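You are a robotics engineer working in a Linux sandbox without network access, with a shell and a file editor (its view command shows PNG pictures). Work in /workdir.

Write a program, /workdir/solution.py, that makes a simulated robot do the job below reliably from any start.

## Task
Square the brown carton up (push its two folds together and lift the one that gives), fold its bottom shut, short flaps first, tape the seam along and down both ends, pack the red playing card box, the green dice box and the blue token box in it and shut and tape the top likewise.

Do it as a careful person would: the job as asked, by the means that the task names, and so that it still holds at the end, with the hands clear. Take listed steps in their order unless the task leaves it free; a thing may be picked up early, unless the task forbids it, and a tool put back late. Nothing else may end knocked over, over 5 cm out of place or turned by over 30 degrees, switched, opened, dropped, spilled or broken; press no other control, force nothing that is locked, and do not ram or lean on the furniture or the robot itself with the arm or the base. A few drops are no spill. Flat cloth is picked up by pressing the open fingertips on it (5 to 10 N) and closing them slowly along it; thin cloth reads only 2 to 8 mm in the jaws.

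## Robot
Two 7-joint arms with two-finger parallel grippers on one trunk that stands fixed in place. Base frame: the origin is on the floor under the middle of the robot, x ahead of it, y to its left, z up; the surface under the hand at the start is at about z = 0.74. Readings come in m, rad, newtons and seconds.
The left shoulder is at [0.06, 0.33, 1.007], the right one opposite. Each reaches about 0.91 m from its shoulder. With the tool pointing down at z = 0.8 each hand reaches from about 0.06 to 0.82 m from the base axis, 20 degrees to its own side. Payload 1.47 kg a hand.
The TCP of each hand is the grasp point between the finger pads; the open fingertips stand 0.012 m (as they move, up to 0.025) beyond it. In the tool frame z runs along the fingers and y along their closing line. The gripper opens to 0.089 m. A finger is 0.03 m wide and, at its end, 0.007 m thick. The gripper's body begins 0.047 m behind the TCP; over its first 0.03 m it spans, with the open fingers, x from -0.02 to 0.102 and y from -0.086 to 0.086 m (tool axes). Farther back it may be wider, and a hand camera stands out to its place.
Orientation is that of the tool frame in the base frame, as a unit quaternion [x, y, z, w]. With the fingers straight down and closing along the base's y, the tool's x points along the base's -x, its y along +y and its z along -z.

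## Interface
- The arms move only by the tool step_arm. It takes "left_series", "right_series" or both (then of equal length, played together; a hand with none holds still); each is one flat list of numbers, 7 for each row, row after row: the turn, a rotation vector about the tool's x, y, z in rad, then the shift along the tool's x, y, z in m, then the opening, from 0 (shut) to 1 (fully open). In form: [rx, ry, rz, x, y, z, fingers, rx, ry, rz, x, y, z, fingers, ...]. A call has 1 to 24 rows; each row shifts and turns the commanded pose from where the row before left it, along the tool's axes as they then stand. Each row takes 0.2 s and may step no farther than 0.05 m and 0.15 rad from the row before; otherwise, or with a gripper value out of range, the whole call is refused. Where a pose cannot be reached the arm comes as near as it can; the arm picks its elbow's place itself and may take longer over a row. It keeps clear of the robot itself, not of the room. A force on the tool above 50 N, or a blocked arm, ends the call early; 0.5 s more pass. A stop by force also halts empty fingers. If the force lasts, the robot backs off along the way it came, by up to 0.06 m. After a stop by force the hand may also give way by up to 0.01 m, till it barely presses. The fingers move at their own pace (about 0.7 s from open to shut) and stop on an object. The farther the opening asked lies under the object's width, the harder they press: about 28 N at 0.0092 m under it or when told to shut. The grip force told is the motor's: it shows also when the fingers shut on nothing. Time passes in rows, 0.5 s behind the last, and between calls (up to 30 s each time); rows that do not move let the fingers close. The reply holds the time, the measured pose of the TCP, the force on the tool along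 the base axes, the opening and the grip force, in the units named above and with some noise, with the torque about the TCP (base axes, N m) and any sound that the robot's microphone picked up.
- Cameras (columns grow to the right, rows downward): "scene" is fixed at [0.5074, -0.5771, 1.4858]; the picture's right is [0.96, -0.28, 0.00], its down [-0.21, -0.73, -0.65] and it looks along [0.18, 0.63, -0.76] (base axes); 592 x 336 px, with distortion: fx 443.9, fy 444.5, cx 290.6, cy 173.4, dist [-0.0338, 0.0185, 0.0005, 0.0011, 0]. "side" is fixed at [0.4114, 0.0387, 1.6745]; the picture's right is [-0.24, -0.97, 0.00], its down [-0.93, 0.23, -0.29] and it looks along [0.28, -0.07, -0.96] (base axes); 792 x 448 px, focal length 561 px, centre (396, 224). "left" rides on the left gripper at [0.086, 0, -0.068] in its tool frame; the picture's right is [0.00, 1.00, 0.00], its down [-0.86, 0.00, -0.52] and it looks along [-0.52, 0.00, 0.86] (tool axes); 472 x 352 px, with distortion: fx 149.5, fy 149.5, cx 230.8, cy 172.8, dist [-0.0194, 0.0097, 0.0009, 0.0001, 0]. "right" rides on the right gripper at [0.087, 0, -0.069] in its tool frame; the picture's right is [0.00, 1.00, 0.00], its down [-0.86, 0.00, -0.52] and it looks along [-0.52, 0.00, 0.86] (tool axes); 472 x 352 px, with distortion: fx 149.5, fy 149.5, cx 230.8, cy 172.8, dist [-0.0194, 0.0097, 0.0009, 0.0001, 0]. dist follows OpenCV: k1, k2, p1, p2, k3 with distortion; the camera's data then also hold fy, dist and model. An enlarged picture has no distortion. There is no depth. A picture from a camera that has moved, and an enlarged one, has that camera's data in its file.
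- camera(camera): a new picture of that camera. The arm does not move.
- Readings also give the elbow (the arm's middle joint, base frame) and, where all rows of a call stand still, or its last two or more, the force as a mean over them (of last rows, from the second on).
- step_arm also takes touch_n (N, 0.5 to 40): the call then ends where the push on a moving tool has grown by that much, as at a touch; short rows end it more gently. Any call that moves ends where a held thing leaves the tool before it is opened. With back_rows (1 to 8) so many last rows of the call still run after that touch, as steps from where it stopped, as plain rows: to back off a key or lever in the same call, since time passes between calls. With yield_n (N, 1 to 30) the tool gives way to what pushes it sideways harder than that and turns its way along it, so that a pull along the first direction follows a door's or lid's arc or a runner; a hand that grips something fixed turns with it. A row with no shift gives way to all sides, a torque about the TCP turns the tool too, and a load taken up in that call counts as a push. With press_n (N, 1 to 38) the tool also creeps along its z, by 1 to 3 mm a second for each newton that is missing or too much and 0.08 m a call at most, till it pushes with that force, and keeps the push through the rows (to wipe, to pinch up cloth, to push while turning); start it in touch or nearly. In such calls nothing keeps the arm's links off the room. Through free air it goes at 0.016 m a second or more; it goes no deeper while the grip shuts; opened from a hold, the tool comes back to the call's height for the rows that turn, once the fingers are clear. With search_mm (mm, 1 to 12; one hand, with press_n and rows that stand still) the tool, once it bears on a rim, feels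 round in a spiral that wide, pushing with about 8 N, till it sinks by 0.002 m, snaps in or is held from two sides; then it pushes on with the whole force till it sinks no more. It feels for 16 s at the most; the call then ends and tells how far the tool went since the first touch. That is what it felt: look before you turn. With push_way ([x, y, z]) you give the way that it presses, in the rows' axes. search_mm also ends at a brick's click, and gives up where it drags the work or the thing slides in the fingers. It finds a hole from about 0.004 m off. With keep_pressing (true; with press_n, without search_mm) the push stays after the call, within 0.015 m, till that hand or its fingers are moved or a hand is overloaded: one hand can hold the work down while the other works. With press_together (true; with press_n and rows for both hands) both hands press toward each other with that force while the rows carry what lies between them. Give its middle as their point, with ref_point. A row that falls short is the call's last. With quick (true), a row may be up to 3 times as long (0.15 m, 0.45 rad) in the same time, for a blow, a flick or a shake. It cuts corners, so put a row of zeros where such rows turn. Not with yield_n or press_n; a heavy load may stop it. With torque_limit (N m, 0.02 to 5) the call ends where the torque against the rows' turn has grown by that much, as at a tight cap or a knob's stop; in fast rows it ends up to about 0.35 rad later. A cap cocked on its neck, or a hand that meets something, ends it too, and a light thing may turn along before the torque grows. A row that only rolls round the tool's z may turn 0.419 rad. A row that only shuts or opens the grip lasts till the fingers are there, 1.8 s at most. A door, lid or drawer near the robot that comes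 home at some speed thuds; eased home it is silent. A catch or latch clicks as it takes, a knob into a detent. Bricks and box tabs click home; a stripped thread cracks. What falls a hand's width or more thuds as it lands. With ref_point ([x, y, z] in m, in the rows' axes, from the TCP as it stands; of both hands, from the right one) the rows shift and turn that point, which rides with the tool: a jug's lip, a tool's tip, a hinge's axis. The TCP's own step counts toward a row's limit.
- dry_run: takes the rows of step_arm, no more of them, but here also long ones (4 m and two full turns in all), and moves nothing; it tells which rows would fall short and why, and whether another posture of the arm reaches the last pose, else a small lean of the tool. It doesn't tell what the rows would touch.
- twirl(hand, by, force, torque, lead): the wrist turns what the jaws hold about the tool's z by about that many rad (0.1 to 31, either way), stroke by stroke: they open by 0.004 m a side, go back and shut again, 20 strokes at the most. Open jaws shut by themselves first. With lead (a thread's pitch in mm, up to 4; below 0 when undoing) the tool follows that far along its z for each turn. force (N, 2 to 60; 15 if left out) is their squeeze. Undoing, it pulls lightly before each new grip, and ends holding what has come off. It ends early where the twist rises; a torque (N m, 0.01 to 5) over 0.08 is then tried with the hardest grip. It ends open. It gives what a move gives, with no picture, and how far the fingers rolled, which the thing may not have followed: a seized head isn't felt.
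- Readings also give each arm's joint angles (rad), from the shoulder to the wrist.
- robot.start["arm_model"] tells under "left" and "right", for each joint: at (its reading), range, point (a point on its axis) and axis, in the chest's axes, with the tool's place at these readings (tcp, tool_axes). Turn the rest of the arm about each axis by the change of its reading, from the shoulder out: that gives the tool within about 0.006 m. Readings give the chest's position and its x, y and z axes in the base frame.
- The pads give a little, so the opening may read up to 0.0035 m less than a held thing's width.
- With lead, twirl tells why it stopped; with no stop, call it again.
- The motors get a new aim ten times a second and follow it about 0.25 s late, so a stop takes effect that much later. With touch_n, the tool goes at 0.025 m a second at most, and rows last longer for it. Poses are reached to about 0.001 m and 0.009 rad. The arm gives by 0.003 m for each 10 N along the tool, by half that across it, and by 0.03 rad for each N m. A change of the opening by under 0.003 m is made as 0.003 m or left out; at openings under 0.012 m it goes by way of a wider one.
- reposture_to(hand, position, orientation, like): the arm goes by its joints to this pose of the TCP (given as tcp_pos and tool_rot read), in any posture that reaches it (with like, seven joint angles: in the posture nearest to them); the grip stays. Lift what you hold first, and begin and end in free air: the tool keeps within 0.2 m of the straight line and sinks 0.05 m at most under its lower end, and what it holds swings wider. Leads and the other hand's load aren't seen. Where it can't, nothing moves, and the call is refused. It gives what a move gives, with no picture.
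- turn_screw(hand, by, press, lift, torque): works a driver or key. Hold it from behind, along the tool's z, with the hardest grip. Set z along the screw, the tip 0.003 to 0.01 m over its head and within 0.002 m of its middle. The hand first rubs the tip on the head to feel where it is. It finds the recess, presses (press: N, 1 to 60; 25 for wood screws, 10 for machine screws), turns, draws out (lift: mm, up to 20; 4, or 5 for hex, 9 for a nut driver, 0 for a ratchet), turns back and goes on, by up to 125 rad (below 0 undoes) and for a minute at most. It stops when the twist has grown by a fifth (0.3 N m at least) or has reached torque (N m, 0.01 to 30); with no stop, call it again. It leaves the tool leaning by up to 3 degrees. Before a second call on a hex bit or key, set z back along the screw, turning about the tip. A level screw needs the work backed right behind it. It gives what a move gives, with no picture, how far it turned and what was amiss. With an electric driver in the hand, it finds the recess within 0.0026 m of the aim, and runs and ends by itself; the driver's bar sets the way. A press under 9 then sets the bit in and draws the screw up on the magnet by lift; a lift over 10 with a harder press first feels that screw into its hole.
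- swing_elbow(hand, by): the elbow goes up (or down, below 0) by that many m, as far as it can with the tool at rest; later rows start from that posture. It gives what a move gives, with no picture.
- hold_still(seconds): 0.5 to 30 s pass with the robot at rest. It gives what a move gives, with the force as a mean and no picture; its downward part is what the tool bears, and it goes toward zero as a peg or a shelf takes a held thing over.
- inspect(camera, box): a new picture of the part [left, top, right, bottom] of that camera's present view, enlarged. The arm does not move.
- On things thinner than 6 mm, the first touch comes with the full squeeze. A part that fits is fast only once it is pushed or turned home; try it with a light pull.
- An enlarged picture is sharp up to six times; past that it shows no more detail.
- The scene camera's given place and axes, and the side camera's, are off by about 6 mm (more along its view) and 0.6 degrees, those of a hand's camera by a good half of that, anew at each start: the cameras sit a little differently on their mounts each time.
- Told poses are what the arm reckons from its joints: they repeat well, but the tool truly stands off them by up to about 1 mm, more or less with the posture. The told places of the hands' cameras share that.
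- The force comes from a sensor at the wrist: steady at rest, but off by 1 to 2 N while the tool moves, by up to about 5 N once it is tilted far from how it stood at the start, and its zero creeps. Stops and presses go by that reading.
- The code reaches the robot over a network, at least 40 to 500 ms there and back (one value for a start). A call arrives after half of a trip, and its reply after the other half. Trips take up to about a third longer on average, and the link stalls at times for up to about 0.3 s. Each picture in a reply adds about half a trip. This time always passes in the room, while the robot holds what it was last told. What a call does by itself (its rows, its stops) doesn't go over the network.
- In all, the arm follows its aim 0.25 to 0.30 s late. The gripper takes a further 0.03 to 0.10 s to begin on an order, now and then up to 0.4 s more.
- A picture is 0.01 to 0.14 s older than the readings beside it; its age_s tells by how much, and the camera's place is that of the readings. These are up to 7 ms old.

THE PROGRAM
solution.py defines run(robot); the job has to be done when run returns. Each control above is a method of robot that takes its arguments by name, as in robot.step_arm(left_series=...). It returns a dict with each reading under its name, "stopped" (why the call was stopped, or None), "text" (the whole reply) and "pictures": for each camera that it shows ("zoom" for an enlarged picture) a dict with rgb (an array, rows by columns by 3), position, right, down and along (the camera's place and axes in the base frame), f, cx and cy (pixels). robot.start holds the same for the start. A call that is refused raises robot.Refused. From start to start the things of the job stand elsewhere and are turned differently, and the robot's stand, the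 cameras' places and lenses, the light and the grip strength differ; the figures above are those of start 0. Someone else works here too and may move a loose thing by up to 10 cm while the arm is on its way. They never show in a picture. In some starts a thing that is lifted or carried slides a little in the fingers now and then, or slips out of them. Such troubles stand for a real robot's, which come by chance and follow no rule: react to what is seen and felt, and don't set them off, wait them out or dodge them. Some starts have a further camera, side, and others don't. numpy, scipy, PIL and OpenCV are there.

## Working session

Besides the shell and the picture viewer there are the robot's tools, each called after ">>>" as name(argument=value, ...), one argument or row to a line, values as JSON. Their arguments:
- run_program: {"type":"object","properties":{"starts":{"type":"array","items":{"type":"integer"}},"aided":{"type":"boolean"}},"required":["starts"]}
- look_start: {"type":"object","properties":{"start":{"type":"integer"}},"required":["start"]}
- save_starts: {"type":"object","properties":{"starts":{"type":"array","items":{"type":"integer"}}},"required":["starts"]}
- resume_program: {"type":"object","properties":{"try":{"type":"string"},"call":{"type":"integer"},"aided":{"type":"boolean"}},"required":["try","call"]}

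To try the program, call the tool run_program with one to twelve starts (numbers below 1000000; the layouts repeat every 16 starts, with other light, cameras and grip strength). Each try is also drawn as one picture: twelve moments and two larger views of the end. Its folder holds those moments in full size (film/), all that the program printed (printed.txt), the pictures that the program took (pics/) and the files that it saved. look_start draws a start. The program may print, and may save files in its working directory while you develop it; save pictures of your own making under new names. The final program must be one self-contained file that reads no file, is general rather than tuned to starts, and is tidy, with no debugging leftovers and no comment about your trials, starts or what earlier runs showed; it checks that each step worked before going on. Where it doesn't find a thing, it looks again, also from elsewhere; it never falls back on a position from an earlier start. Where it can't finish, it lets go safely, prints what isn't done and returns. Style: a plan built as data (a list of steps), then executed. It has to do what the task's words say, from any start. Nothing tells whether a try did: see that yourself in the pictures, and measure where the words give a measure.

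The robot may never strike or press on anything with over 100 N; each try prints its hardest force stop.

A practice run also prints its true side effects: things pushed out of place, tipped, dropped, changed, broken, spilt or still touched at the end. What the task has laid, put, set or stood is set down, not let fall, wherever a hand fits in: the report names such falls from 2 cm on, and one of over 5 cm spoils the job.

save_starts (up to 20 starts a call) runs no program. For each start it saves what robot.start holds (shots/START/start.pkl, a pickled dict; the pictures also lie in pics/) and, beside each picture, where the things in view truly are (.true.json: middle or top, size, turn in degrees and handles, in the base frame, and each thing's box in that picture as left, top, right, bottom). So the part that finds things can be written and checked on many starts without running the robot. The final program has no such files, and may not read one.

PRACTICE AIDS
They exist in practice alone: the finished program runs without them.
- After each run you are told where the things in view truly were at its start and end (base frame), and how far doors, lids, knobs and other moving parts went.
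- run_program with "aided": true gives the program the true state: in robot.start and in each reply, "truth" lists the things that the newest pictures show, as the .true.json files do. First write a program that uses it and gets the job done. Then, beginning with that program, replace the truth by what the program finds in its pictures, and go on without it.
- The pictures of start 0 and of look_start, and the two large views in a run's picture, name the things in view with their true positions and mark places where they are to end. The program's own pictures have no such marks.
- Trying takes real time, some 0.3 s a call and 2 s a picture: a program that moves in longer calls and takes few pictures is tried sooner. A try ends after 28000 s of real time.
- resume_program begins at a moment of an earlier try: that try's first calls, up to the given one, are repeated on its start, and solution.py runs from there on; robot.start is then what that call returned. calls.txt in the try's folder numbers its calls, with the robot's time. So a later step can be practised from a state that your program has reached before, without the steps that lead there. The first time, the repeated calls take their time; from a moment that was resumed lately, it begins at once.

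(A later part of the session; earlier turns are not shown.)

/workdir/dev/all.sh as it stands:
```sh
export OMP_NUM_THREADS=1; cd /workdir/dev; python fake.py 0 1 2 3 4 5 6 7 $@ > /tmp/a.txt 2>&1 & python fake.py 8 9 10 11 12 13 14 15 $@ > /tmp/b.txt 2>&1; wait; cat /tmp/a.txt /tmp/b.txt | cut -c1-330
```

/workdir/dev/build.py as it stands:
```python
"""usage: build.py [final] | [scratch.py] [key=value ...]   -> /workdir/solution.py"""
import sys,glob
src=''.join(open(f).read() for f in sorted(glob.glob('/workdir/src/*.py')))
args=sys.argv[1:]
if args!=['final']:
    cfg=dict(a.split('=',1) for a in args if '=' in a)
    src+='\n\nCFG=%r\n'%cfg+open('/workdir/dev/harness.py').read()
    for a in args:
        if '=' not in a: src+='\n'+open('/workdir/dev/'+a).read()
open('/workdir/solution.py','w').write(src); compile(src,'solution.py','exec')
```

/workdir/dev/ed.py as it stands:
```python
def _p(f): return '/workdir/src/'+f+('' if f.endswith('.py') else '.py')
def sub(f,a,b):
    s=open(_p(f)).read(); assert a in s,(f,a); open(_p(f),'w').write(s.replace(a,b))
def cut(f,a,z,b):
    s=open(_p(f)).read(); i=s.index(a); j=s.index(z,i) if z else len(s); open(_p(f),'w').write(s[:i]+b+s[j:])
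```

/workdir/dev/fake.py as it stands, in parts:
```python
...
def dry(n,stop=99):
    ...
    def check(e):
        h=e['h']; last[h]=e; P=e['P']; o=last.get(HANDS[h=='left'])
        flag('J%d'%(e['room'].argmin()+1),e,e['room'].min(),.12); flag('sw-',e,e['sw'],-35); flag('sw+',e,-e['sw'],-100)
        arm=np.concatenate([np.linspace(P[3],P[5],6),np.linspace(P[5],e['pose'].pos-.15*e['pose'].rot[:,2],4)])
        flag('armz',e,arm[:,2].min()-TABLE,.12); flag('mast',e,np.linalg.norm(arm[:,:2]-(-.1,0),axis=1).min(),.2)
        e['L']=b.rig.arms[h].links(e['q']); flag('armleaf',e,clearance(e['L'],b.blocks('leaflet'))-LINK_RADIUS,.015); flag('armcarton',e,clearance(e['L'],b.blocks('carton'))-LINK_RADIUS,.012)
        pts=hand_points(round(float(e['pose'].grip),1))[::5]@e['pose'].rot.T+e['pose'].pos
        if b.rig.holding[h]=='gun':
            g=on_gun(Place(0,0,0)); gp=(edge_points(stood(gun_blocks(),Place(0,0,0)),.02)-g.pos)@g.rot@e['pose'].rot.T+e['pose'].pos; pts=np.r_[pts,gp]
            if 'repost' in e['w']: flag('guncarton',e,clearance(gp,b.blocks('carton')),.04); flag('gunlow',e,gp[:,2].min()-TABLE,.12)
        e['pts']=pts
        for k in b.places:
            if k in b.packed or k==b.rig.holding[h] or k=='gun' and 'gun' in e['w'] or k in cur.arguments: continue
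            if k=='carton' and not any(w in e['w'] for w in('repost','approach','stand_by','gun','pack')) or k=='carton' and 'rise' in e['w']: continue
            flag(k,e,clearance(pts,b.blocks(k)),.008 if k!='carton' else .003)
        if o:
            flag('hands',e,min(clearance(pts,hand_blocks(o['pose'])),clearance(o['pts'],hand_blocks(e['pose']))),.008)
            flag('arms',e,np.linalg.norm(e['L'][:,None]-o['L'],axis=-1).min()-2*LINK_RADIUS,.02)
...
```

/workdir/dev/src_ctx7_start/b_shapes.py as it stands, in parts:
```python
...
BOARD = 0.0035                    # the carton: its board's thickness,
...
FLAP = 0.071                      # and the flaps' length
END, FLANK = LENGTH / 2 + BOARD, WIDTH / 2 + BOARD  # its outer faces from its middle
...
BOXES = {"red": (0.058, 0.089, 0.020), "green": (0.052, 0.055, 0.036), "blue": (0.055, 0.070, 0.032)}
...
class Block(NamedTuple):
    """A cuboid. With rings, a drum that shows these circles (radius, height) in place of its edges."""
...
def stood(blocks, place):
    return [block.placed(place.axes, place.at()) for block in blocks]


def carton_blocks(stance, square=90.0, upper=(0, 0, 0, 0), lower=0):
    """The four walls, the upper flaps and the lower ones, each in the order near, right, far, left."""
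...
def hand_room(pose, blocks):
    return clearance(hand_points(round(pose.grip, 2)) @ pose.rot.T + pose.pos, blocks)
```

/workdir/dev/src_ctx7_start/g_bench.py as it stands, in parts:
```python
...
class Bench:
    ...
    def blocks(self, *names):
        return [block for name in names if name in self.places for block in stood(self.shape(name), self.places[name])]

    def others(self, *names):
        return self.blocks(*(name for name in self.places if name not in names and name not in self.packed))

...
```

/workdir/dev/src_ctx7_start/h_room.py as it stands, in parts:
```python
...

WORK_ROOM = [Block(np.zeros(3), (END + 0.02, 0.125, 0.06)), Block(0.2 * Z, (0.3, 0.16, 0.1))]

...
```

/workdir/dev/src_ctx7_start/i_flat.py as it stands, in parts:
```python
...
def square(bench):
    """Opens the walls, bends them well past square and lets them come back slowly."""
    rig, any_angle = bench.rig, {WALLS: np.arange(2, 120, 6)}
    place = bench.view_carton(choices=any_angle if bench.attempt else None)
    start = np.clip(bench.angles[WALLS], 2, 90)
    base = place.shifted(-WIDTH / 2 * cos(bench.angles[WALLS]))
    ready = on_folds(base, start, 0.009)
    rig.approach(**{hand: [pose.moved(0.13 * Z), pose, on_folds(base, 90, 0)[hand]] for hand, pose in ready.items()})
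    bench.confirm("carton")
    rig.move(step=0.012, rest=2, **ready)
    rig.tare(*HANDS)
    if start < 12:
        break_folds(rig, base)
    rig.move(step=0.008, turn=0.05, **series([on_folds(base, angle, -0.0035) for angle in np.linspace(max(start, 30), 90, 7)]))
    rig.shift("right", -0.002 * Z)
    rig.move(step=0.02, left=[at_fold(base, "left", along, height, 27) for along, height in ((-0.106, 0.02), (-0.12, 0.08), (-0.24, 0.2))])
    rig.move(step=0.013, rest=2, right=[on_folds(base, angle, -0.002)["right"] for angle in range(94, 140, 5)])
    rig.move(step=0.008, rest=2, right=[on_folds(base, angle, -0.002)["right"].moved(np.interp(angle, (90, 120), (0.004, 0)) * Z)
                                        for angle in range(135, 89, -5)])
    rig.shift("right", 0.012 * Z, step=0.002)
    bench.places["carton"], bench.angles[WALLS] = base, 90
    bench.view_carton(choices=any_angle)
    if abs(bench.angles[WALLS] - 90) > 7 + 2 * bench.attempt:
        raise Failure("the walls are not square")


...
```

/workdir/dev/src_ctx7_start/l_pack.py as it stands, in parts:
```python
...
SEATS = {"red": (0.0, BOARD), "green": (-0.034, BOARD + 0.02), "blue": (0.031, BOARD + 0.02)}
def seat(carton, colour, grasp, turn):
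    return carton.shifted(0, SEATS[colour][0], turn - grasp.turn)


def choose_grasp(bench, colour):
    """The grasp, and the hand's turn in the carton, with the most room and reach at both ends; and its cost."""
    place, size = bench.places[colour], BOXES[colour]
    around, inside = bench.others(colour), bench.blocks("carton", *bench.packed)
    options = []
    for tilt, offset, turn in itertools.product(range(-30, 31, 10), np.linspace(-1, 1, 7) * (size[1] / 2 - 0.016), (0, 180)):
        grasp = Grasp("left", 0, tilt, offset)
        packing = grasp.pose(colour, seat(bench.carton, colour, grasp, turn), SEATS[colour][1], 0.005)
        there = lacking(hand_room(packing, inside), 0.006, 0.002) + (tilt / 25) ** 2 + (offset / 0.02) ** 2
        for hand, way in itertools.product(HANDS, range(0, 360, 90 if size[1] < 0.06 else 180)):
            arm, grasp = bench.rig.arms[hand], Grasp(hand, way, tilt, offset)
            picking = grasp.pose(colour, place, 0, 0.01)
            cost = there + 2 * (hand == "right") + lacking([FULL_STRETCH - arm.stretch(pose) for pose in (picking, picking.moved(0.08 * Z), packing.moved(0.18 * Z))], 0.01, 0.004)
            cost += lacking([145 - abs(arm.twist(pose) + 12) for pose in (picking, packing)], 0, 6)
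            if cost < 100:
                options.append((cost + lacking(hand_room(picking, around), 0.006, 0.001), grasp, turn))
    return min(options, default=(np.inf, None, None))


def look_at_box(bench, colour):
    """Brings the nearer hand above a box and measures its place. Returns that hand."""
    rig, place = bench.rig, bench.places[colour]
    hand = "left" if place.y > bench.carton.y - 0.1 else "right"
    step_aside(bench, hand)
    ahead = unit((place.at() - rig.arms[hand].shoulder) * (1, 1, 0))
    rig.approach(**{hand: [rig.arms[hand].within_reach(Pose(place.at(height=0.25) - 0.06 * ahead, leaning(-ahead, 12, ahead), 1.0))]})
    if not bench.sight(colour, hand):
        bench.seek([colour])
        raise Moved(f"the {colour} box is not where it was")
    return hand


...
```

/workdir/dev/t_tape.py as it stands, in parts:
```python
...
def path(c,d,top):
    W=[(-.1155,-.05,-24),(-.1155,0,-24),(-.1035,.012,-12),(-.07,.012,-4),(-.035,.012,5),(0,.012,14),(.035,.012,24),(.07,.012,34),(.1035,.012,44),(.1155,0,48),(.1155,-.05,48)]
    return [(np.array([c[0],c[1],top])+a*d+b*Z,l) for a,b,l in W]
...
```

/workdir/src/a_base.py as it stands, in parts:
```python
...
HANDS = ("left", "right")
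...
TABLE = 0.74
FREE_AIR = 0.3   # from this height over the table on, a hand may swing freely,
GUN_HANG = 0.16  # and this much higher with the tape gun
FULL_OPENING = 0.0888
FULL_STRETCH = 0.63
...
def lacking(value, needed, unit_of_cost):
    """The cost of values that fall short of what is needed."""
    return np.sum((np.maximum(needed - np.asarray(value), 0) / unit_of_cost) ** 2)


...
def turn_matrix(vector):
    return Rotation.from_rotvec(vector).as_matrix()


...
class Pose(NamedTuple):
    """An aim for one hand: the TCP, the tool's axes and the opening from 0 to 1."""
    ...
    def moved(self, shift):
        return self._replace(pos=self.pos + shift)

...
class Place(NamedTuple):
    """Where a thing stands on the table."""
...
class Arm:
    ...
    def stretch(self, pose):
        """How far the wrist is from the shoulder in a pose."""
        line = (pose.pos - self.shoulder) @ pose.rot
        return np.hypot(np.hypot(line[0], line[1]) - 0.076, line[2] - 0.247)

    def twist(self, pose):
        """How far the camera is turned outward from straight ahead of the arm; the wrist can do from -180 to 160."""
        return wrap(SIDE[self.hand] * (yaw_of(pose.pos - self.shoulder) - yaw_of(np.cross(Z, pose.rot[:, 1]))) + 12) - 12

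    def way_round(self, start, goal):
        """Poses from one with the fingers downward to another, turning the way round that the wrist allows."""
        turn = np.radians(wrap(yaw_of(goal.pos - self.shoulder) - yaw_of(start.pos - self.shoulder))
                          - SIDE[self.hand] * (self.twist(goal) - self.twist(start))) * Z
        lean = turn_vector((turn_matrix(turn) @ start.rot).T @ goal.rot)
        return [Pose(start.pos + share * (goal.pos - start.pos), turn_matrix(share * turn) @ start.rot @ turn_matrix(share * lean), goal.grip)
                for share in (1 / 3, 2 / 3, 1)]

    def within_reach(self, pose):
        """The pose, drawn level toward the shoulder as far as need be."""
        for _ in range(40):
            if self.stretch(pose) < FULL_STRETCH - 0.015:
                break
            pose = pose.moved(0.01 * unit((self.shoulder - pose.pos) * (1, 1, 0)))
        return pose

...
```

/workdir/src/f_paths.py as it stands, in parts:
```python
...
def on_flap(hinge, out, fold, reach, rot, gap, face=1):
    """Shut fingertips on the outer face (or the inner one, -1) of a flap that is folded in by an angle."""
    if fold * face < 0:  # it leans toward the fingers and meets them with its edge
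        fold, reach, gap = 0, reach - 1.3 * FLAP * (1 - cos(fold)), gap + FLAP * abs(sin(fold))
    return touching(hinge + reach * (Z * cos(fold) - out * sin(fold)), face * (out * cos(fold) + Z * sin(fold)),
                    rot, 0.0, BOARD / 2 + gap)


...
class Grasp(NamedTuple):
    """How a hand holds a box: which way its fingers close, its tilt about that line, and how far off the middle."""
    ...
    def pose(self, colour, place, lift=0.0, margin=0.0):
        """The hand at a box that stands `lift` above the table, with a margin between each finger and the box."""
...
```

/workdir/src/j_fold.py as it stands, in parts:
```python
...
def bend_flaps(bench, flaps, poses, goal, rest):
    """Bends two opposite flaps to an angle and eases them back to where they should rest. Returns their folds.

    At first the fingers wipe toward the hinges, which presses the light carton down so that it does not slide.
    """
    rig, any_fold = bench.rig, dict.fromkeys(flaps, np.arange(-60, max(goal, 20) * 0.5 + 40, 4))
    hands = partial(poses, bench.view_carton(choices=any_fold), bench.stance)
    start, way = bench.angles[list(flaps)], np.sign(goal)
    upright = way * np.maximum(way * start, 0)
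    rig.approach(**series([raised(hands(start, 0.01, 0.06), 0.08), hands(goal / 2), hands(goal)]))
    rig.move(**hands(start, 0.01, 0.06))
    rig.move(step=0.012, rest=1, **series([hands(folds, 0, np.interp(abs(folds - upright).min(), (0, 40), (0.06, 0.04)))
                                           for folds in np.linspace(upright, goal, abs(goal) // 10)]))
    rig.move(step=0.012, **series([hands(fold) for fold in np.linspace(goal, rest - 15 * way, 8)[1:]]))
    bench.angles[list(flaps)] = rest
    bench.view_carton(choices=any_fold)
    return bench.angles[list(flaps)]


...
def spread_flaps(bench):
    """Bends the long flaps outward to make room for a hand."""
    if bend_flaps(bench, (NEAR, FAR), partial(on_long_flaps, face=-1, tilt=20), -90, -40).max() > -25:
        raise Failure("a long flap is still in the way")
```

View /workdir/m.png

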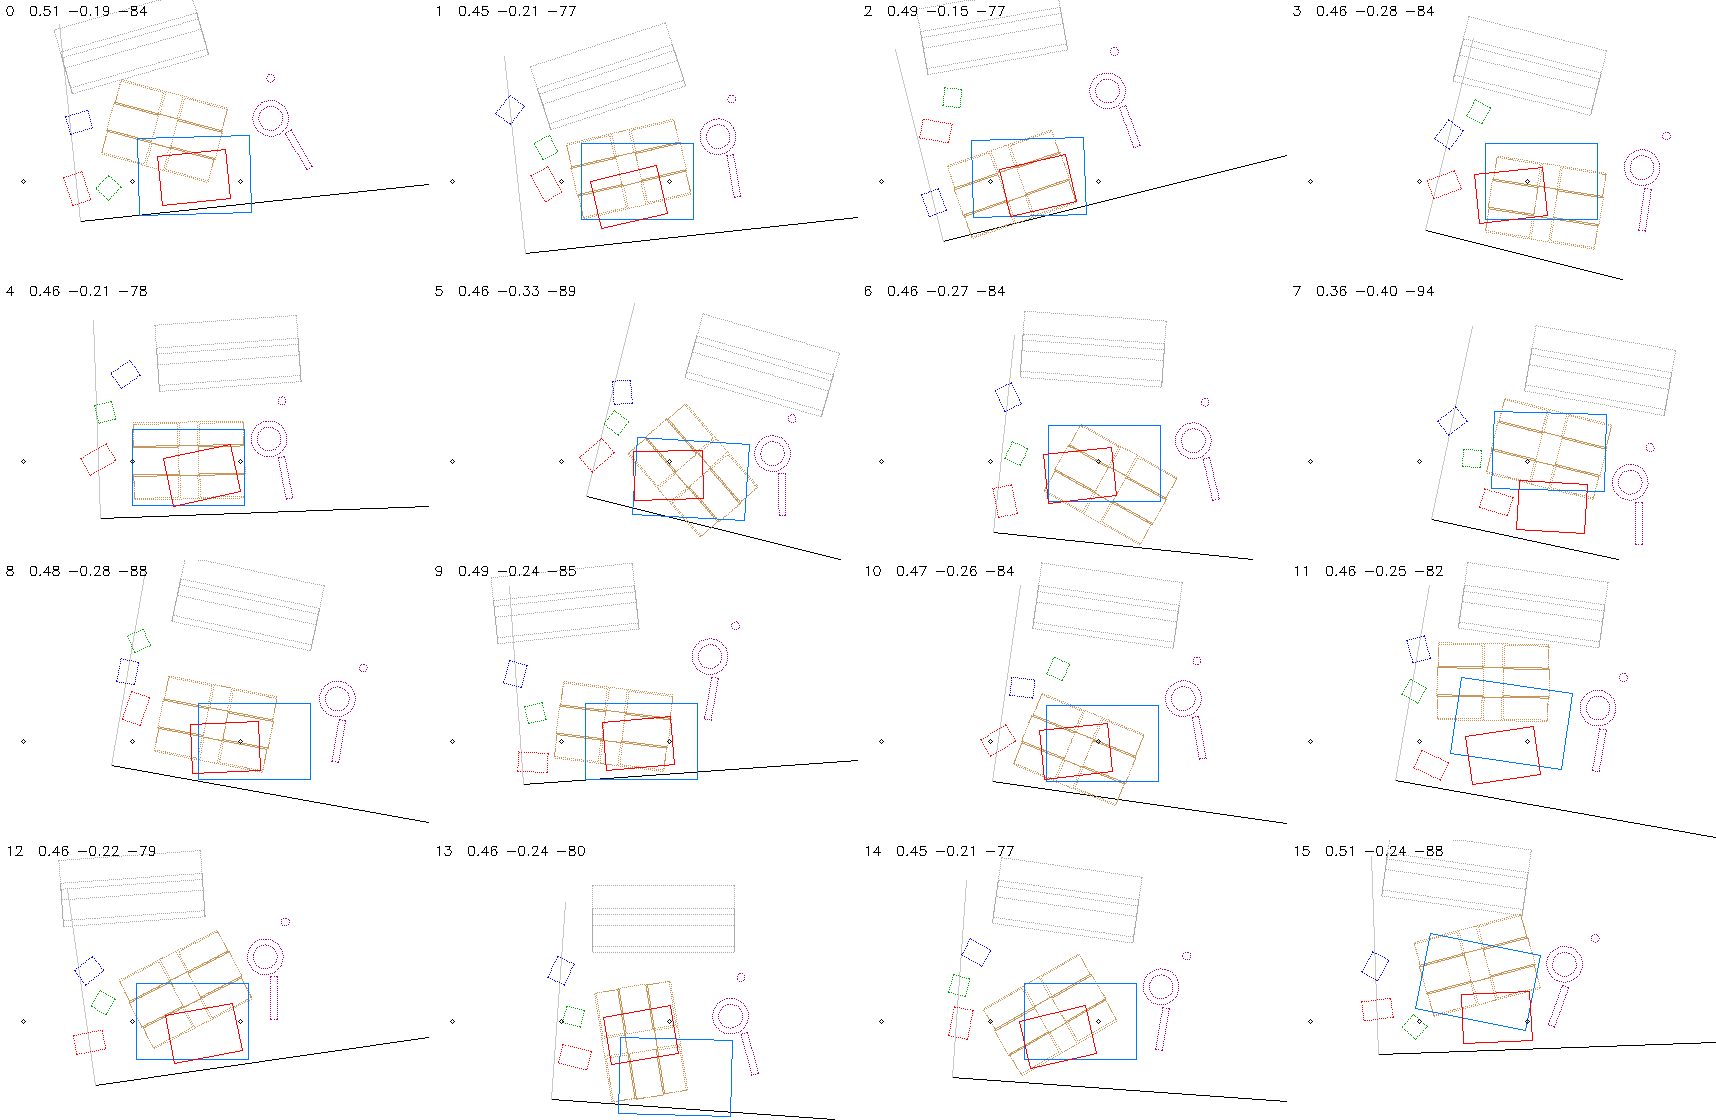

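```bash
cd /workdir/dev; python - <<'E'
from ed import *
sub('a_base','''        return [Pose(start.pos + share * (goal.pos - start.pos), turn_matrix(share * turn) @ start.rot @ turn_matrix(share * lean), goal.grip)
                for share in (1 / 3, 2 / 3, 1)]
''','''        return [self.within_reach(Pose(start.pos + share * (goal.pos - start.pos),
                                       turn_matrix(share * turn) @ start.rot @ turn_matrix(share * lean), goal.grip))
                for share in (0.2, 0.4, 0.6, 0.8)] + [goal]
''')
cut('l_pack','def choose_grasp','def look_at_box','''def choose_grasp(bench, colour):
    """The cost, the grasp and the hand's turn in the carton that leave the most room and reach at both ends."""
    place, size = bench.places[colour], BOXES[colour]
    around, inside = bench.others(colour), bench.blocks("carton", *bench.packed)
    best = (np.inf, None, None)
    for tilt, offset, turn in itertools.product(sorted(range(-30, 31, 5), key=abs), np.linspace(-1, 1, 7) * (size[1] / 2 - 0.016), (0, 180)):
        grasp = Grasp("left", 0, tilt, offset)
        packing = grasp.pose(colour, seat(bench.carton, colour, grasp, turn), SEATS[colour][1], 0.005)
        room = min(hand_room(packing.moved(lift * Z), inside) for lift in (0, 0.02, 0.04))
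        there = lacking(room, 0.008, 0.002) + (tilt / 25) ** 2 + (offset / 0.02) ** 2
        for hand, way in itertools.product(HANDS, range(0, 360, 90 if size[1] < 0.06 else 180)):
            arm, grasp = bench.rig.arms[hand], Grasp(hand, way, tilt, offset)
            picking = grasp.pose(colour, place, 0, 0.01)
            poses = (picking, picking.moved(0.08 * Z), packing.moved(0.19 * Z))
            cost = (there + 2 * (hand == "right") + lacking([FULL_STRETCH - arm.stretch(pose) for pose in poses], 0.01, 0.004)
                    + lacking([145 - abs(arm.twist(pose) + 12) for pose in poses], 0, 6))
            if cost < best[0]:
                best = min(best, (cost + lacking(hand_room(picking, around), 0.006, 0.001), grasp, turn))
    return best


''')
E
for lo in 0 25 45; do sed -i "s/rig.approach(([0-9]*, 85), left/rig.approach(($lo, 85), left/" ../src/k_tape.py; echo $lo; python fake.py 8 9 stop=10; done; python fake.py 9 v stop=10 | grep -E "^tape" | awk 'NR%4==1'
```

```text
0
L8 [  0.48  -0.28 -87.6 ] t219 rep 1 9 roll_aR arms 6
L9 [  0.49  -0.24 -85.2 ] t219 rep 1 9 roll_aR arms -7
25
L8 [  0.48  -0.28 -87.6 ] t219 rep 2 
L9 [  0.49  -0.24 -85.2 ] t219 rep 2 
45
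L8 [  0.48  -0.28 -87.6 ] t219 rep 2 
L9 [  0.49  -0.24 -85.2 ] t219 rep 2 9 repostL carton -1
tape>rise r sw13 [-2.   0.2  1.9  1.8 -0.3  0.6  0.1]
tape>approach>reposture l sw45 [-0.2  0.7  1.3  1.6 -0.5  0.8 -0.4]
tape l sw44 [-0.2  0.8  1.2  1.8 -0.6  0.5 -0.4]
tape>roll_along r sw76 [-1.9  1.2  2.3  2.5 -1.3  1.2 -2.4]
tape>roll_along r sw71 [-1.9  1.2  2.4  2.4 -1.3  1.2 -2.4]
tape>roll_along r sw56 [-1.8  1.   2.4  2.4 -1.3  1.2 -2.2]
tape>roll_along r sw7 [-1.4  0.2  2.5  2.1 -1.1  1.3 -2.1]
tape>roll_along r sw-7 [-1.4 -0.2  2.5  1.9 -1.   1.3 -2.2]
tape>roll_along r sw-9 [-1.5 -0.2  2.5  2.  -1.   1.2 -2.1]
tape>view_carton>stand_by>approach l sw12 [-0.1  0.2  0.9  1.9 -0.1  0.9  1.3]
```

```bash
cd /workdir/dev; sed -i "s/rig.approach(([0-9]*, 85), left/rig.approach((25, 85), left/" ../src/k_tape.py; python - <<'E'
from ed import *
sub('a_base','FREE_AIR = 0.3  ','FREE_AIR = 0.34 ')
sub('a_base','GUN_HANG = 0.16','GUN_HANG = 0.12')
sub('h_room','WORK_ROOM = [Block(np.zeros(3), (END + 0.02, 0.125, 0.06)), Block(0.2 * Z, (0.3, 0.16, 0.1))]','WORK_ROOM = [Block(np.zeros(3), (END + 0.02, 0.125, 0.06)), Block(0.1 * Z, (0.2, 0.1, 0.04)), Block(0.2 * Z, (0.3, 0.16, 0.1))]')
s=open('fake.py').read().replace("or k in cur.arguments: continue","or k in cur.arguments or 'slide_box' in e['w'] and k in BOXES: continue"); open('fake.py','w').write(s)
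E
bash all.sh r
```

```text
L0 [  0.51  -0.18 -82.8 ] t347 rep tapeR,tapeL,returnR 14 FAIL the red box cannot be grasped
L1 [  0.45  -0.21 -76.8 ] t347 rep take_gR,tapeR,tapeL 14 FAIL the red box cannot be grasped
L2 [  0.49  -0.15 -76.8 ] t355 rep tapeR,tapeL,tapeL,rollR,spreadL,packL 14 FAIL the red box cannot be grasped
L3 [  0.46  -0.28 -84.  ] t337 rep tapeR,tapeL 14 FAIL the red box cannot be grasped
L4 [  0.46  -0.16 -74.4 ] t352 rep take_gR,tapeL,spreadL,spreadL,packL 14 FAIL the red box cannot be grasped
L5 [  0.47  -0.3  -88.8 ] t391 rep tapeR,tapeL 4 squareR gun 7 | 14 FAIL the red box cannot be grasped
L6 [  0.46  -0.27 -84.  ] t358 rep fold_sR,take_gR,tapeL,returnR,rollR 14 FAIL the red box cannot be grasped
L7 [  0.45  -0.22 -78.  ] t404 rep make_rL,take_gR,tapeL,rollR 14 FAIL the red box cannot be grasped | 14 slide_L carton -1
L8 [  0.48  -0.28 -87.6 ] t350 rep take_gR,tapeL 14 FAIL the red box cannot be grasped
L9 [  0.49  -0.22 -84.  ] t349 rep take_gR,tapeL,returnR 10 repostR guncarton 29 | 14 FAIL the red box cannot be grasped
L10 [  0.47  -0.26 -84.  ] t347 rep tapeR,tapeL,returnR 14 FAIL the red box cannot be grasped
L11 [  0.46  -0.25 -81.6 ] t362 rep make_rR,rollR,fold_sR,take_gR,tapeL 14 FAIL the red box cannot be grasped
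L12 [  0.46  -0.21 -78.  ] t353 rep make_rR,rollR,take_gR,tapeR,tapeL,returnR 8 take_gR armcarton 4 | 10 repostR guncarton 32 | 10 repostR gunlow 112 | 14 FAIL the red box cannot be grasped
L13 [  0.45  -0.24 -79.2 ] t366 rep rollR,tapeL 14 FAIL the red box cannot be grasped
L14 [  0.45  -0.21 -76.8 ] t354 rep take_gR,tapeL,rollR 14 FAIL the red box cannot be grasped
L15 [  0.51  -0.18 -84.  ] t352 rep make_rR,rollR,take_gR,tapeR,tapeL,returnR 9 repostR guncarton 1 | 9 repostR gunlow 85 | 9 repostR carton 1 | 14 FAIL the red box cannot be grasped
```

```bash
cd /workdir/dev; cat > /tmp/t.py <<'E'
import sys; sys.path.insert(0,'/workdir/dev'); sys.argv=['x']
from off import *
P=Place(0,0,0)
for splay in (-25,-35,-45,-55,-70):
  B=stood(carton_blocks('upright',90,(splay,0,splay,0),90),P)[:8]
  for up in (0,.004):
    r=[]
    for tilt in range(-30,31,5):
        for off in np.linspace(-.03,.03,21):
            g=Grasp('left',0,tilt,off); p=g.pose('red',P,BOARD+up,.005)
            r.append((round(1e3*min(hand_room(p.moved(l*Z),B) for l in (0,.01,.02,.03,.04,.06)),1),tilt,round(off,3)))
    print(splay,up,[(float(a),b,float(c)) for a,b,c in sorted(r)[::-1][:4]])
E
python /tmp/t.py
```

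```text
-25 0 [(6.3, 20, 0.0), (6.0, 10, 0.018), (5.9, 15, 0.009), (4.7, 5, 0.027)]
-25 0.004 [(5.9, 20, 0.003), (5.4, 20, 0.0), (5.2, 10, 0.018), (5.0, 15, 0.012)]
-35 0 [(4.1, -20, 0.024), (1.7, -20, 0.027), (1.5, 30, -0.015), (1.5, -15, 0.012)]
-35 0.004 [(5.3, -20, 0.024), (4.0, -20, 0.027), (3.8, -15, 0.012), (2.5, -20, 0.021)]
-45 0 [(7.0, -20, 0.03), (6.9, -20, 0.027), (4.4, -20, 0.024), (4.3, -15, 0.015)]
-45 0.004 [(9.9, -20, 0.03), (8.1, -20, 0.027), (6.8, -15, 0.015), (6.0, -15, 0.018)]
-55 0 [(9.7, -20, 0.03), (7.8, -15, 0.021), (7.1, -15, 0.018), (7.0, -20, 0.027)]
-55 0.004 [(11.1, -15, 0.021), (10.9, -20, 0.03), (9.4, -15, 0.024), (9.1, -15, 0.018)]
-70 0 [(15.4, -15, 0.027), (14.4, -15, 0.03), (12.7, -15, 0.024), (9.9, -15, 0.021)]
-70 0.004 [(18.2, -15, 0.03), (16.9, -15, 0.027), (14.2, -15, 0.024), (13.2, -10, 0.012)]
```

```bash
cd /workdir/dev; python - <<'E'
from ed import *
sub('j_fold','tilt=20), -90, -40).max() > -25','tilt=20), -110, -56).max() > -42')
sub('j_fold','np.arange(-60, max(goal, 20) * 0.5 + 40, 4)','np.arange(-80, max(goal, 20) * 0.5 + 40, 4)')
sub('f_paths','reach - 1.3 * FLAP','reach - 1.2 * FLAP')
E
bash all.sh; python build.py tries=1 stop=14
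```

```text
L0 [  0.51  -0.18 -82.8 ] t352 rep 4 13 approaL hands 0 | 14 FAIL the red box cannot be grasped
L1 [  0.45  -0.21 -76.8 ] t347 rep 3 14 FAIL the red box cannot be grasped
L2 [  0.49  -0.15 -76.8 ] t356 rep 6 14 FAIL the red box cannot be grasped
L3 [  0.46  -0.28 -84.  ] t337 rep 2 14 FAIL the red box cannot be grasped
L4 [  0.46  -0.16 -74.4 ] t352 rep 5 14 FAIL the red box cannot be grasped
L5 [  0.47  -0.3  -88.8 ] t392 rep 2 4 squareR gun 7 | 14 FAIL the red box cannot be grasped
L6 [  0.46  -0.27 -84.  ] t359 rep 5 14 FAIL the red box cannot be grasped
L7 [  0.45  -0.22 -78.  ] t405 rep 4 14 FAIL the red box cannot be grasped | 14 slide_L carton -1
L8 [  0.48  -0.28 -87.6 ] t351 rep 2 14 FAIL the red box cannot be grasped
L9 [  0.49  -0.22 -84.  ] t349 rep 3 10 repostR guncarton 29 | 14 FAIL the red box cannot be grasped
L10 [  0.47  -0.26 -84.  ] t348 rep 3 14 FAIL the red box cannot be grasped
L11 [  0.46  -0.25 -81.6 ] t362 rep 5 14 FAIL the red box cannot be grasped
L12 [  0.46  -0.21 -78.  ] t354 rep 6 8 take_gR armcarton 4 | 10 repostR guncarton 32 | 10 repostR gunlow 112 | 13 riseL arms 18 | 14 FAIL the red box cannot be grasped
L13 [  0.45  -0.24 -79.2 ] t366 rep 2 14 FAIL the red box cannot be grasped
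L14 [  0.45  -0.21 -76.8 ] t354 rep 3 14 FAIL the red box cannot be grasped
L15 [  0.51  -0.18 -84.  ] t353 rep 6 9 repostR guncarton 1 | 9 repostR gunlow 85 | 9 repostR carton 1 | 14 FAIL the red box cannot be grasped
```

>>> run_program(
  starts=[9],
  aided=true,
)

```text
start 9: the program ran to its end; ended at 102 s after 58 calls; force stops 0; side effects: none; picture: runs/047_start9/film.png
truly, at the start (base frame, m): brown carton middle [0.554, -0.09, 0.742], turned -97.0 degrees; red playing card box middle [0.437, 0.085, 0.75], turned 177.0 degrees; brown carton inside top [0.515, -0.085, 0.813], turned -97.0 degrees; green dice box middle [0.586, 0.078, 0.758], turned -167.0 degrees; blue token box middle [0.704, 0.138, 0.756], turned 75.0 degrees; brown carton back wall middle [0.536, -0.229, 0.751], turned to 178.0 degrees (shut 90.0, open 0.0); brown carton back bottom flap middle [0.455, -0.219, 0.751], turned to 0.0 degrees (shut 90.0, open 0.0); brown carton back top flap middle [0.616, -0.24, 0.751], turned to 0.0 degrees (shut 90.0, open 0.0); brown carton right top flap middle [0.609, -0.269, 0.744], turned to -0.0 degrees (shut 90.0, open 0.0); brown carton left wall middle [0.558, -0.06, 0.748], turned to 2.0 degrees (shut 90.0, open 0.0); brown carton front bottom flap middle [0.473, -0.08, 0.742], turned to 0.0 degrees (shut 90.0, open 0.0); brown carton front top flap middle [0.635, -0.101, 0.742], turned to 0.0 degrees (shut 90.0, open 0.0); brown carton left bottom flap middle [0.481, -0.05, 0.748], turned to 0.0 degrees (shut 90.0, open 0.0); brown carton left top flap middle [0.635, -0.07, 0.748], turned to 0.0 degrees (shut 90.0, open 0.0); red tape gun middle [0.72, -0.455, 0.769], turned -10.0 degrees; valve spool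 middle [0.561, -0.615, 0.764], turned -87.0 degrees
truly, at the end (base frame, m): brown carton middle [0.5, -0.166, 0.742], turned -89.0 degrees; red playing card box middle [0.437, 0.085, 0.75], turned 177.0 degrees; brown carton inside top [0.461, -0.167, 0.813], turned -89.0 degrees; green dice box middle [0.586, 0.078, 0.758], turned -167.0 degrees; blue token box middle [0.704, 0.138, 0.756], turned 75.0 degrees; brown carton back wall middle [0.5, -0.186, 0.884], turned to 98.3 degrees (shut 90.0, open 0.0); brown carton back top flap middle [0.582, -0.185, 0.884], turned to 0.0 degrees (shut 90.0, open 0.0); brown carton back bottom flap middle [0.419, -0.188, 0.884], turned to 0.0 degrees (shut 90.0, open 0.0); brown carton right wall middle [0.502, -0.278, 0.813], turned to 81.7 degrees (shut 90.0, open 0.0); brown carton right top flap middle [0.579, -0.277, 0.813], turned to -0.0 degrees (shut 90.0, open 0.0); brown carton right bottom flap middle [0.424, -0.279, 0.813], turned to -0.0 degrees (shut 90.0, open 0.0); brown carton left bottom flap middle [0.421, -0.076, 0.813], turned to -0.0 degrees (shut 90.0, open 0.0); brown carton left wall middle [0.499, -0.074, 0.813], turned to 81.7 degrees (shut 90.0, open 0.0); brown carton left top flap middle [0.576, -0.073, 0.813], turned to -0.0 degrees (shut 90.0, open 0.0); brown carton front top flap middle [0.581, -0.165, 0.742], turned to 0.0 degrees (shut 90.0, open 0.0); brown carton front bottom flap middle [0.419, -0.167, 0.742], turned to 0.0 degrees (shut 90.0, open 0.0)
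truly, parts that move: brown carton back wall turns from 90 (shut) to 0 (open) degrees: 178 at the start, 45 to 178 on the way, 98.3 at the end; brown carton back bottom flap turns from 90 (shut) to 0 (open) degrees: 0 at the start, 0 to 0 on the way, 0 at the end; brown carton back top flap turns from 90 (shut) to 0 (open) degrees: 0 at the start, 0 to 0 on the way, 0 at the end; brown carton right top flap turns from 90 (shut) to 0 (open) degrees: -0 at the start, -0 to -0 on the way, -0 at the end; brown carton left wall turns from 90 (shut) to 0 (open) degrees: 2 at the start, 2 to 135 on the way, 81.7 at the end; brown carton front bottom flap turns from 90 (shut) to 0 (open) degrees: 0 at the start, 0 to 0 on the way, 0 at the end; brown carton front top flap turns from 90 (shut) to 0 (open) degrees: 0 at the start, 0 to 0 on the way, 0 at the end; brown carton left bottom flap turns from 90 (shut) to 0 (open) degrees: 0 at the start, 0 to 0 on the way, -0 at the end
square the carton: the walls are not square
GAVE UP 4 square the carton
0@0 1@14 2@22 3@22 4@35 t 102 real 242
```

```bash
cd /workdir/dev; python - <<'E'
from ed import *
sub('i_flat','> 7 + 2 * bench.attempt','> 13')
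E
grep -A14 "square" ../runs/047_start9/log.txt | tail -12 | cut -c1-170; python build.py tries=1 stop=14
```

```text
46 t73 square>break_folds L F[0.4 7.2 2.1] w0.0 e4.3 sw-8 q[0.3 0.7 2.1] R F[ 0.6 -7.4  1.9] w0.0 e4.8 sw-11 q[0.4 0.8 1.1] 
47 t78 square L F[0.7 3.8 0.2] w0.0 e2.5 sw2 q[0.8 0.4 1.5] R F[-0.3 -1.5  6.8] w0.0 e5.7 sw0 q[-0.   0.9  1.7] 
48 t79 square L F[ 0.4  2.9 -0.4] w0.0 e2.1 sw3 q[0.8 0.4 1.5] R F[ 0.4 -1.   6. ] w0.0 e5.3 sw0 q[-0.   0.9  1.7] 
49 t80 square R F[-1.  -0.8  9.8] w0.0 e7.1 sw0 q[-0.   0.9  1.7] 
50 t83 square L F[-0.4  0.3 -0.2] w0.0 e0.6 sw0 q[0.6 0.9 1.6] 
51 t86 square R F[-3.3 -7.1 22.2] w0.0 e11.7 sw-7 q[0.2 0.8 1.8] 
52 t92 square R F[-1.1  0.5  2.3] w0.0 e1.4 sw0 q[-0.   0.9  1.7] 
53 t93 square R F[-0.2  0.3 -0.1] w0.0 e1.6 sw2 q[-0.   1.   1.7] 
54 t94 square>view_carton>stand_by R F[-0.1  0.1 -0.2] w0.0 e1.2 sw3 q[-0.1  1.   1.7] 
55 t97 square>view_carton>stand_by L F[-0.6  0.3 -0.2] w88.8 e1.1 sw0 q[0.3 0.9 1.1] R F[ 0.5 -0.2  0. ] w88.8 e1.9 sw7 q[0.2 1.1 1.4] 
57 FIT lying n2 at [  0.501  -0.176 -88.872] sup 0.65 {0: 82} ERR 0.4 0.1 0.1 z -0.5 | walls 82 flaps [0, 0, 0, 0] 3.9s
58 t102 let_go>rise L F[-0.5  0.5 -0.5] w88.8 e0.9 sw-0 q[0.2 1.1 1.1] R F[ 0.2  0.1 -0.2] w88.8 e0.9 sw12 q[0.1 1.3 1.5] 
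```

>>> resume_program(
  try="047_start9",
  call=35,
  aided=true,
)

```text
start 9: the program ran to its end; ended at 398 s after 184 calls; force stops 0; side effects: none; picture: runs/048_start9/film.png
truly, at the start (base frame, m): brown carton middle [0.554, -0.09, 0.742], turned -97.0 degrees; red playing card box middle [0.437, 0.085, 0.75], turned 177.0 degrees; brown carton inside top [0.515, -0.085, 0.813], turned -97.0 degrees; green dice box middle [0.586, 0.078, 0.758], turned -167.0 degrees; blue token box middle [0.704, 0.138, 0.756], turned 75.0 degrees; brown carton back wall middle [0.536, -0.229, 0.751], turned to 178.0 degrees (shut 90.0, open 0.0); brown carton back bottom flap middle [0.455, -0.219, 0.751], turned to 0.0 degrees (shut 90.0, open 0.0); brown carton back top flap middle [0.616, -0.24, 0.751], turned to 0.0 degrees (shut 90.0, open 0.0); brown carton right top flap middle [0.609, -0.269, 0.744], turned to -0.0 degrees (shut 90.0, open 0.0); brown carton left wall middle [0.558, -0.06, 0.748], turned to 2.0 degrees (shut 90.0, open 0.0); brown carton front bottom flap middle [0.473, -0.08, 0.742], turned to 0.0 degrees (shut 90.0, open 0.0); brown carton front top flap middle [0.635, -0.101, 0.742], turned to 0.0 degrees (shut 90.0, open 0.0); brown carton left bottom flap middle [0.481, -0.05, 0.748], turned to 0.0 degrees (shut 90.0, open 0.0); brown carton left top flap middle [0.635, -0.07, 0.748], turned to 0.0 degrees (shut 90.0, open 0.0); red tape gun middle [0.72, -0.455, 0.769], turned -10.0 degrees; valve spool middle [0.561, -0.615, 0.764], turned -87.0 degrees
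truly, at the end (base frame, m): brown carton middle [0.56, -0.215, 0.787], turned -78.0 degrees; red playing card box middle [0.437, 0.085, 0.75], turned 177.0 degrees; brown carton inside top [0.49, -0.229, 0.748], turned -78.0 degrees; green dice box middle [0.586, 0.078, 0.758], turned -167.0 degrees; blue token box middle [0.704, 0.138, 0.756], turned 75.0 degrees; brown carton right top flap middle [0.51, -0.329, 0.865], turned to -0.0 degrees (shut 90.0, open 0.0); brown carton left top flap middle [0.469, -0.13, 0.865], turned to -0.0 degrees (shut 90.0, open 0.0); brown carton right wall middle [0.51, -0.329, 0.787], turned to 89.8 degrees (shut 90.0, open 0.0); brown carton left wall middle [0.469, -0.13, 0.787], turned to 89.8 degrees (shut 90.0, open 0.0); brown carton back top flap middle [0.392, -0.25, 0.856], turned to -50.9 degrees (shut 90.0, open 0.0); brown carton front top flap middle [0.588, -0.209, 0.855], turned to -51.8 degrees (shut 90.0, open 0.0); brown carton right bottom flap middle [0.503, -0.294, 0.746], turned to 89.9 degrees (shut 90.0, open 0.0); brown carton back wall middle [0.419, -0.244, 0.787], turned to 90.2 degrees (shut 90.0, open 0.0); brown carton left bottom flap middle [0.476, -0.164, 0.746], turned to 89.9 degrees (shut 90.0, open 0.0); brown carton back bottom flap middle [0.454, -0.237, 0.742], turned to 90.3 degrees (shut 90.0, open 0.0); brown carton front bottom flap middle [0.525, -0.222, 0.742], turned to 90.2 degrees (shut 90.0, open 0.0)
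truly, parts that move: brown carton back wall turns from 90 (shut) to 0 (open) degrees: 178 at the start, 45 to 178 on the way, 90.2 at the end; brown carton back bottom flap turns from 90 (shut) to 0 (open) degrees: 0 at the start, 0 to 90.3 on the way, 90.3 at the end; brown carton back top flap turns from 90 (shut) to 0 (open) degrees: 0 at the start, -100.7 to 3 on the way, -50.9 at the end; brown carton right top flap turns from 90 (shut) to 0 (open) degrees: -0 at the start, -0 to -0 on the way, -0 at the end; brown carton left wall turns from 90 (shut) to 0 (open) degrees: 2 at the start, 2 to 135 on the way, 89.8 at the end; brown carton front bottom flap turns from 90 (shut) to 0 (open) degrees: 0 at the start, 0 to 90.4 on the way, 90.2 at the end; brown carton front top flap turns from 90 (shut) to 0 (open) degrees: 0 at the start, -102 to 1.9 on the way, -51.8 at the end; brown carton left bottom flap turns from 90 (shut) to 0 (open) degrees: 0 at the start, 0 to 160.4 on the way, 89.9 at the end
4@35 5@57 6@75 7@86 8@97 9@107 10@158 11@170 12@188 13@207 14@218 t 398 real 867
```

```bash
cd /workdir; grep -E "=====|FIT|SIGHT|HELD|TEXT|REFUSED" runs/048_start9/log.txt | cut -c1-150; sed -n '/===== 11/,/===== 13/p' runs/048_start9/log.txt | grep -E "roll( |>bear)" | sed 's/ q\[[^]]*\]//g' | cut -c1-120
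```

```text
35 ===== 4 square the carton
38 FIT lying n2 at [  0.502  -0.234 -89.011] sup 0.68 {} ERR 0.1 0.7 0.2 z -67.3 | walls 2 flaps [0, 0, 0, 0] 0.4s
41 FIT lying n2 at [  0.502  -0.233 -89.268] sup 0.68 {} ERR 0.4 1.0 -0.0 z -67.3 | walls 2 flaps [0, 0, 0, 0] 0.4s
57 FIT lying n2 at [  0.499  -0.176 -88.825] sup 0.67 {0: 82} ERR 0.1 0.4 0.2 z -0.5 | walls 82 flaps [0, 0, 0, 0] 4.0s
57 ===== 5 stand it bottom up
60 FIT lying n2 at [  0.499  -0.176 -88.947] sup 0.68 {} ERR -0.0 0.4 0.1 z -0.5 | walls 82 flaps [0, 0, 0, 0] 0.4s
64 FIT lying n2 at [  0.499  -0.176 -89.048] sup 0.67 {} ERR -0.2 -0.4 -0.0 z -0.5 | walls 82 flaps [0, 0, 0, 0] 0.3s
75 FIT on flaps n2 at [  0.488  -0.222 -83.328] sup 0.72 {0: 90} ERR -0.1 0.4 0.4 z -0.2 | walls 90 flaps [0, 0, 0, 0] 1.6s
75 ===== 6 fold the bottom's short flaps
78 FIT on flaps n2 at [  0.488  -0.222 -83.351] sup 0.72 {4: -1, 2: 0} ERR -0.1 0.1 0.4 z -0.2 | walls 90 flaps [0, 0, 0, 0] 1.3s
86 FIT on flaps n2 at [  0.487  -0.222 -83.211] sup 0.69 {4: 83, 2: 85} ERR 0.0 1.3 0.3 z -0.2 | walls 88 flaps [0, 85, 0, 84] 1.3s
86 ===== 7 fold the bottom's long flaps
89 FIT on flaps n2 at [  0.487  -0.222 -83.101] sup 0.69 {1: -1, 3: 0} ERR 0.4 1.3 0.4 z -0.2 | walls 88 flaps [0, 85, 0, 84] 1.3s
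97 FIT on flaps n2 at [  0.486  -0.223 -79.114] sup 0.75 {1: 42, 3: 44} ERR 0.3 0.9 0.2 z -0.2 | walls 90 flaps [42, 86, 43, 86] 1.5s
97 ===== 8 take the tape gun
102 SIGHT gun True [  0.72   -0.455 350.297] err 0.5 -0.4 0.3
104 SIGHT gun True [  0.721  -0.457 350.21 ] err 1.3 -2.1 0.2
107 ===== 9 tape the bottom
112 FIT on flaps n1 at [  0.486  -0.223 -78.933] sup 0.72 {} ERR 0.4 1.1 0.3 z -0.1 | walls 90 flaps [42, 86, 43, 86] 0.3s
113 HELD gun slip [ 1.4  0.7 -1.3] [-0.   0.7  0.4] err [ 0.6  0.1 -1.6]
124 t229 tape>roll_along R F[ 1.2 -6.2 -1. ] w22.3 e4.7 sw80 q[-1.4  1.1 -2.5] TEXT heard: rip
125 t231 tape>roll_along R F[ 0.8 -6.5 -0.5] w22.3 e4.3 sw80 q[-1.4  1.2 -2.5] TEXT heard: rip
128 t235 tape>roll_along R F[ 0.8 -2.2  5.4] w22.1 e1.6 sw81 q[-1.3  1.2 -2.5] TEXT heard: rip
129 t237 tape>roll_along R F[ 0.2 -1.1  8.2] w22.1 e1.4 sw77 q[-1.3  1.2 -2.5] TEXT heard: rip
130 t239 tape>roll_along R F[ 0.4 -0.7  6.6] w22.1 e0.9 sw74 q[-1.3  1.2 -2.4] TEXT heard: rip
136 t250 tape>roll_along R F[ 0.1 -0.6  7.2] w22.1 e0.9 sw63 q[-1.3  1.2 -2.3] TEXT heard: rip
137 t252 tape>roll_along R F[ 0.2 -0.8  7. ] w22.1 e0.4 sw56 q[-1.3  1.2 -2.2] TEXT heard: rip
138 t254 tape>roll_along R F[ 0.  -0.1  6.8] w22.1 e0.6 sw43 q[-1.3  1.3 -2.2] TEXT heard: rip
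139 t257 tape>roll_along R F[-0.6 -0.3  7. ] w22.1 e1.3 sw26 q[-1.2  1.3 -2.1] TEXT heard: rip, rip
140 t260 tape>roll_along R F[-1.2  0.2  5.5] w22.1 e1.3 sw13 q[-1.2  1.4 -2.1] TEXT heard: rip
141 t263 tape>roll_along R F[-1.8  3.2  3.1] w22.1 e2.6 sw0 q[-1.1  1.4 -2.2] TEXT heard: rip
147 t270 tape>roll_along R F[-1.6  3.3  0.5] w22.3 e3.4 sw-1 q[-1.1  1.3 -2.1] TEXT heard: rip
150 t274 tape>roll_along R F[-1.9  5.   0.9] w23.2 e5.3 sw0 q[-1.1  1.3 -2.1] TEXT heard: rip
151 t276 tape>roll_along R F[-2.1  4.7  0.6] w23.7 e5.8 sw-1 q[-1.1  1.2 -2.1] TEXT heard: rip
153 t280 tape R F[-4.3 10.1  5. ] w23.9 e11.0 sw4 q[-1.2  1.2 -2. ] TEXT heard: snap
158 FIT on flaps n1 at [  0.488  -0.227 -77.483] sup 0.60 {} ERR -0.0 0.1 0.1 z -0.2 | walls 90 flaps [90, None, 90, 90] 0.2s
158 ===== 10 put the gun back
158 REFUSED reposture_to it found no way there; nothing moved
163 HELD gun slip [ 0.6  0.4 -0.1] [-0.   0.9  0.3] err [ 0.5 -0.4  0.7]
165 t309 return_gun R F[-0.3 -2.5  1.9] w22.1 e6.9 sw-21 q[-0.5 -0.7  0.6] TEXT stopped in row 7 (right hand): the force on the tool changed by as muc
168 SIGHT gun True [  0.722  -0.456 350.49 ] err 1.6 -0.8 0.5
170 ===== 11 lay the carton on its side
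173 FIT on flaps n2 at [  0.488  -0.228 -77.371] sup 0.53 {} ERR 0.2 -0.4 0.2 z -0.2 | walls 90 flaps [90, 90, 90, 90] 0.4s
177 FIT on flaps n2 at [  0.488  -0.228 -77.325] sup 0.62 {} ERR 0.1 -1.1 0.3 z -0.2 | walls 90 flaps [90, 90, 90, 90] 0.4s
188 FIT lying n2 at [  0.488  -0.229 -84.37 ] sup 0.68 {0: 90} ERR 0.1 -0.1 0.3 z -0.1 | walls 90 flaps [1, 0, 0, 0] 1.8s
188 ===== 12 stand it upright
191 FIT lying n2 at [  0.488  -0.229 -84.376] sup 0.68 {} ERR 0.2 -0.1 0.3 z -0.1 | walls 90 flaps [1, 0, 0, 0] 0.4s
195 FIT lying n2 at [  0.488  -0.229 -84.297] sup 0.63 {} ERR -0.1 -0.1 0.3 z -0.1 | walls 90 flaps [1, 0, 0, 0] 0.4s
207 FIT upright n2 at [  0.489  -0.229 -83.776] sup 0.69 {0: 90} ERR 0.6 0.7 -0.1 z 0.1 | walls 90 flaps [1, 0, 0, 0] 1.9s
207 ===== 13 spread the top's long flaps
210 FIT upright n2 at [  0.489  -0.229 -83.386] sup 0.73 {1: 1, 3: 0} ERR 0.1 0.5 0.2 z 0.1 | walls 90 flaps [1, 0, 0, 0] 1.3s
218 FIT upright n2 at [  0.49   -0.229 -77.981] sup 0.76 {1: -51, 3: -52} ERR 0.3 0.9 0.5 z 0.1 | walls 90 flaps [-51, 0, -52, 0] 1.0s
175 t325 roll L F[0.3 0.1 0. ] w0.0 e0.9 sw-2 R F[ 1.8 -4.4  5.2] w30.4 e0.6 sw0 
178 t328 roll L F[0.3 0.2 0.2] w0.0 e0.5 sw8 R F[ 1.6 -4.4  4.8] w30.4 e0.7 sw8 
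179 t330 roll>bear L F[-2.6  6.   1.6] w0.0 e3.3 sw9 R F[ 1.5 -6.3  0.1] w30.4 e4.6 sw5 
180 t331 roll>bear L F[-3.1  7.4  2.7] w0.0 e3.1 sw9 R F[ 1.6 -7.5 -0.1] w30.4 e5.6 sw5 
181 t337 roll L F[-1.2  6.4 -0.1] w0.0 e4.2 sw10 R F[-0.2 -7.9 -0.2] w30.8 e4.4 sw32 
182 t338 roll L F[-1.1  6.2 -0.3] w0.0 e4.5 sw11 R F[-0.6 -7.3 -0.4] w30.8 e4.5 sw33 
183 t339 roll L F[0.1 6.3 2.9] w0.0 e5.5 sw12 R F[-0.5 -7.7 -0.1] w30.8 e4.5 sw33 
184 t341 roll L F[-0.1 -0.1 -0.3] w0.0 e0.3 sw12 R F[-1.6 -1.   0.4] w40.0 e0.4 sw33 
185 t343 roll L F[-0.2 -0.3 -0.5] w0.0 e1.0 sw1 R F[-1.1 -0.5 -0.4] w30.8 e1.1 sw24 
193 t354 roll L F[ 0.1  0.3 -0.4] w0.0 e1.2 sw3 R F[-0.2  0.2  0.1] w31.3 e1.0 sw-1 
196 t357 roll L F[-0.3 -0.3 -0.5] w0.0 e0.7 sw10 R F[-0.2  0.2  0.1] w31.3 e0.8 sw4 
197 t359 roll>bear L F[-0.8  5.6  1.5] w0.0 e3.0 sw11 R F[ 0.6 -5.4 -0.4] w31.3 e5.0 sw3 
198 t360 roll>bear L F[-0.7  7.1  1.9] w0.0 e3.8 sw11 R F[ 0.8 -7.5 -0.4] w31.3 e6.0 sw3 
199 t366 roll L F[-0.7  7.7  0.2] w0.0 e4.7 sw12 R F[-0.5 -8.5 -0.4] w31.5 e5.1 sw24 
200 t367 roll L F[-0.5  7.1 -0.2] w0.0 e4.9 sw13 R F[-0.5 -8.3 -0.5] w31.5 e4.6 sw24 
201 t368 roll L F[-0.9  7.7  3. ] w0.0 e4.8 sw14 R F[-0.7 -9.3  0.3] w31.5 e4.6 sw24 
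202 t370 roll L F[0.2 0.  0.2] w0.0 e1.5 sw14 R F[-1.4 -1.3  0. ] w39.6 e0.4 sw24 
203 t372 roll L F[0.1 0.2 0.4] w0.0 e0.3 sw4 R F[-0.8 -0.8  0. ] w31.5 e0.5 sw18 
```

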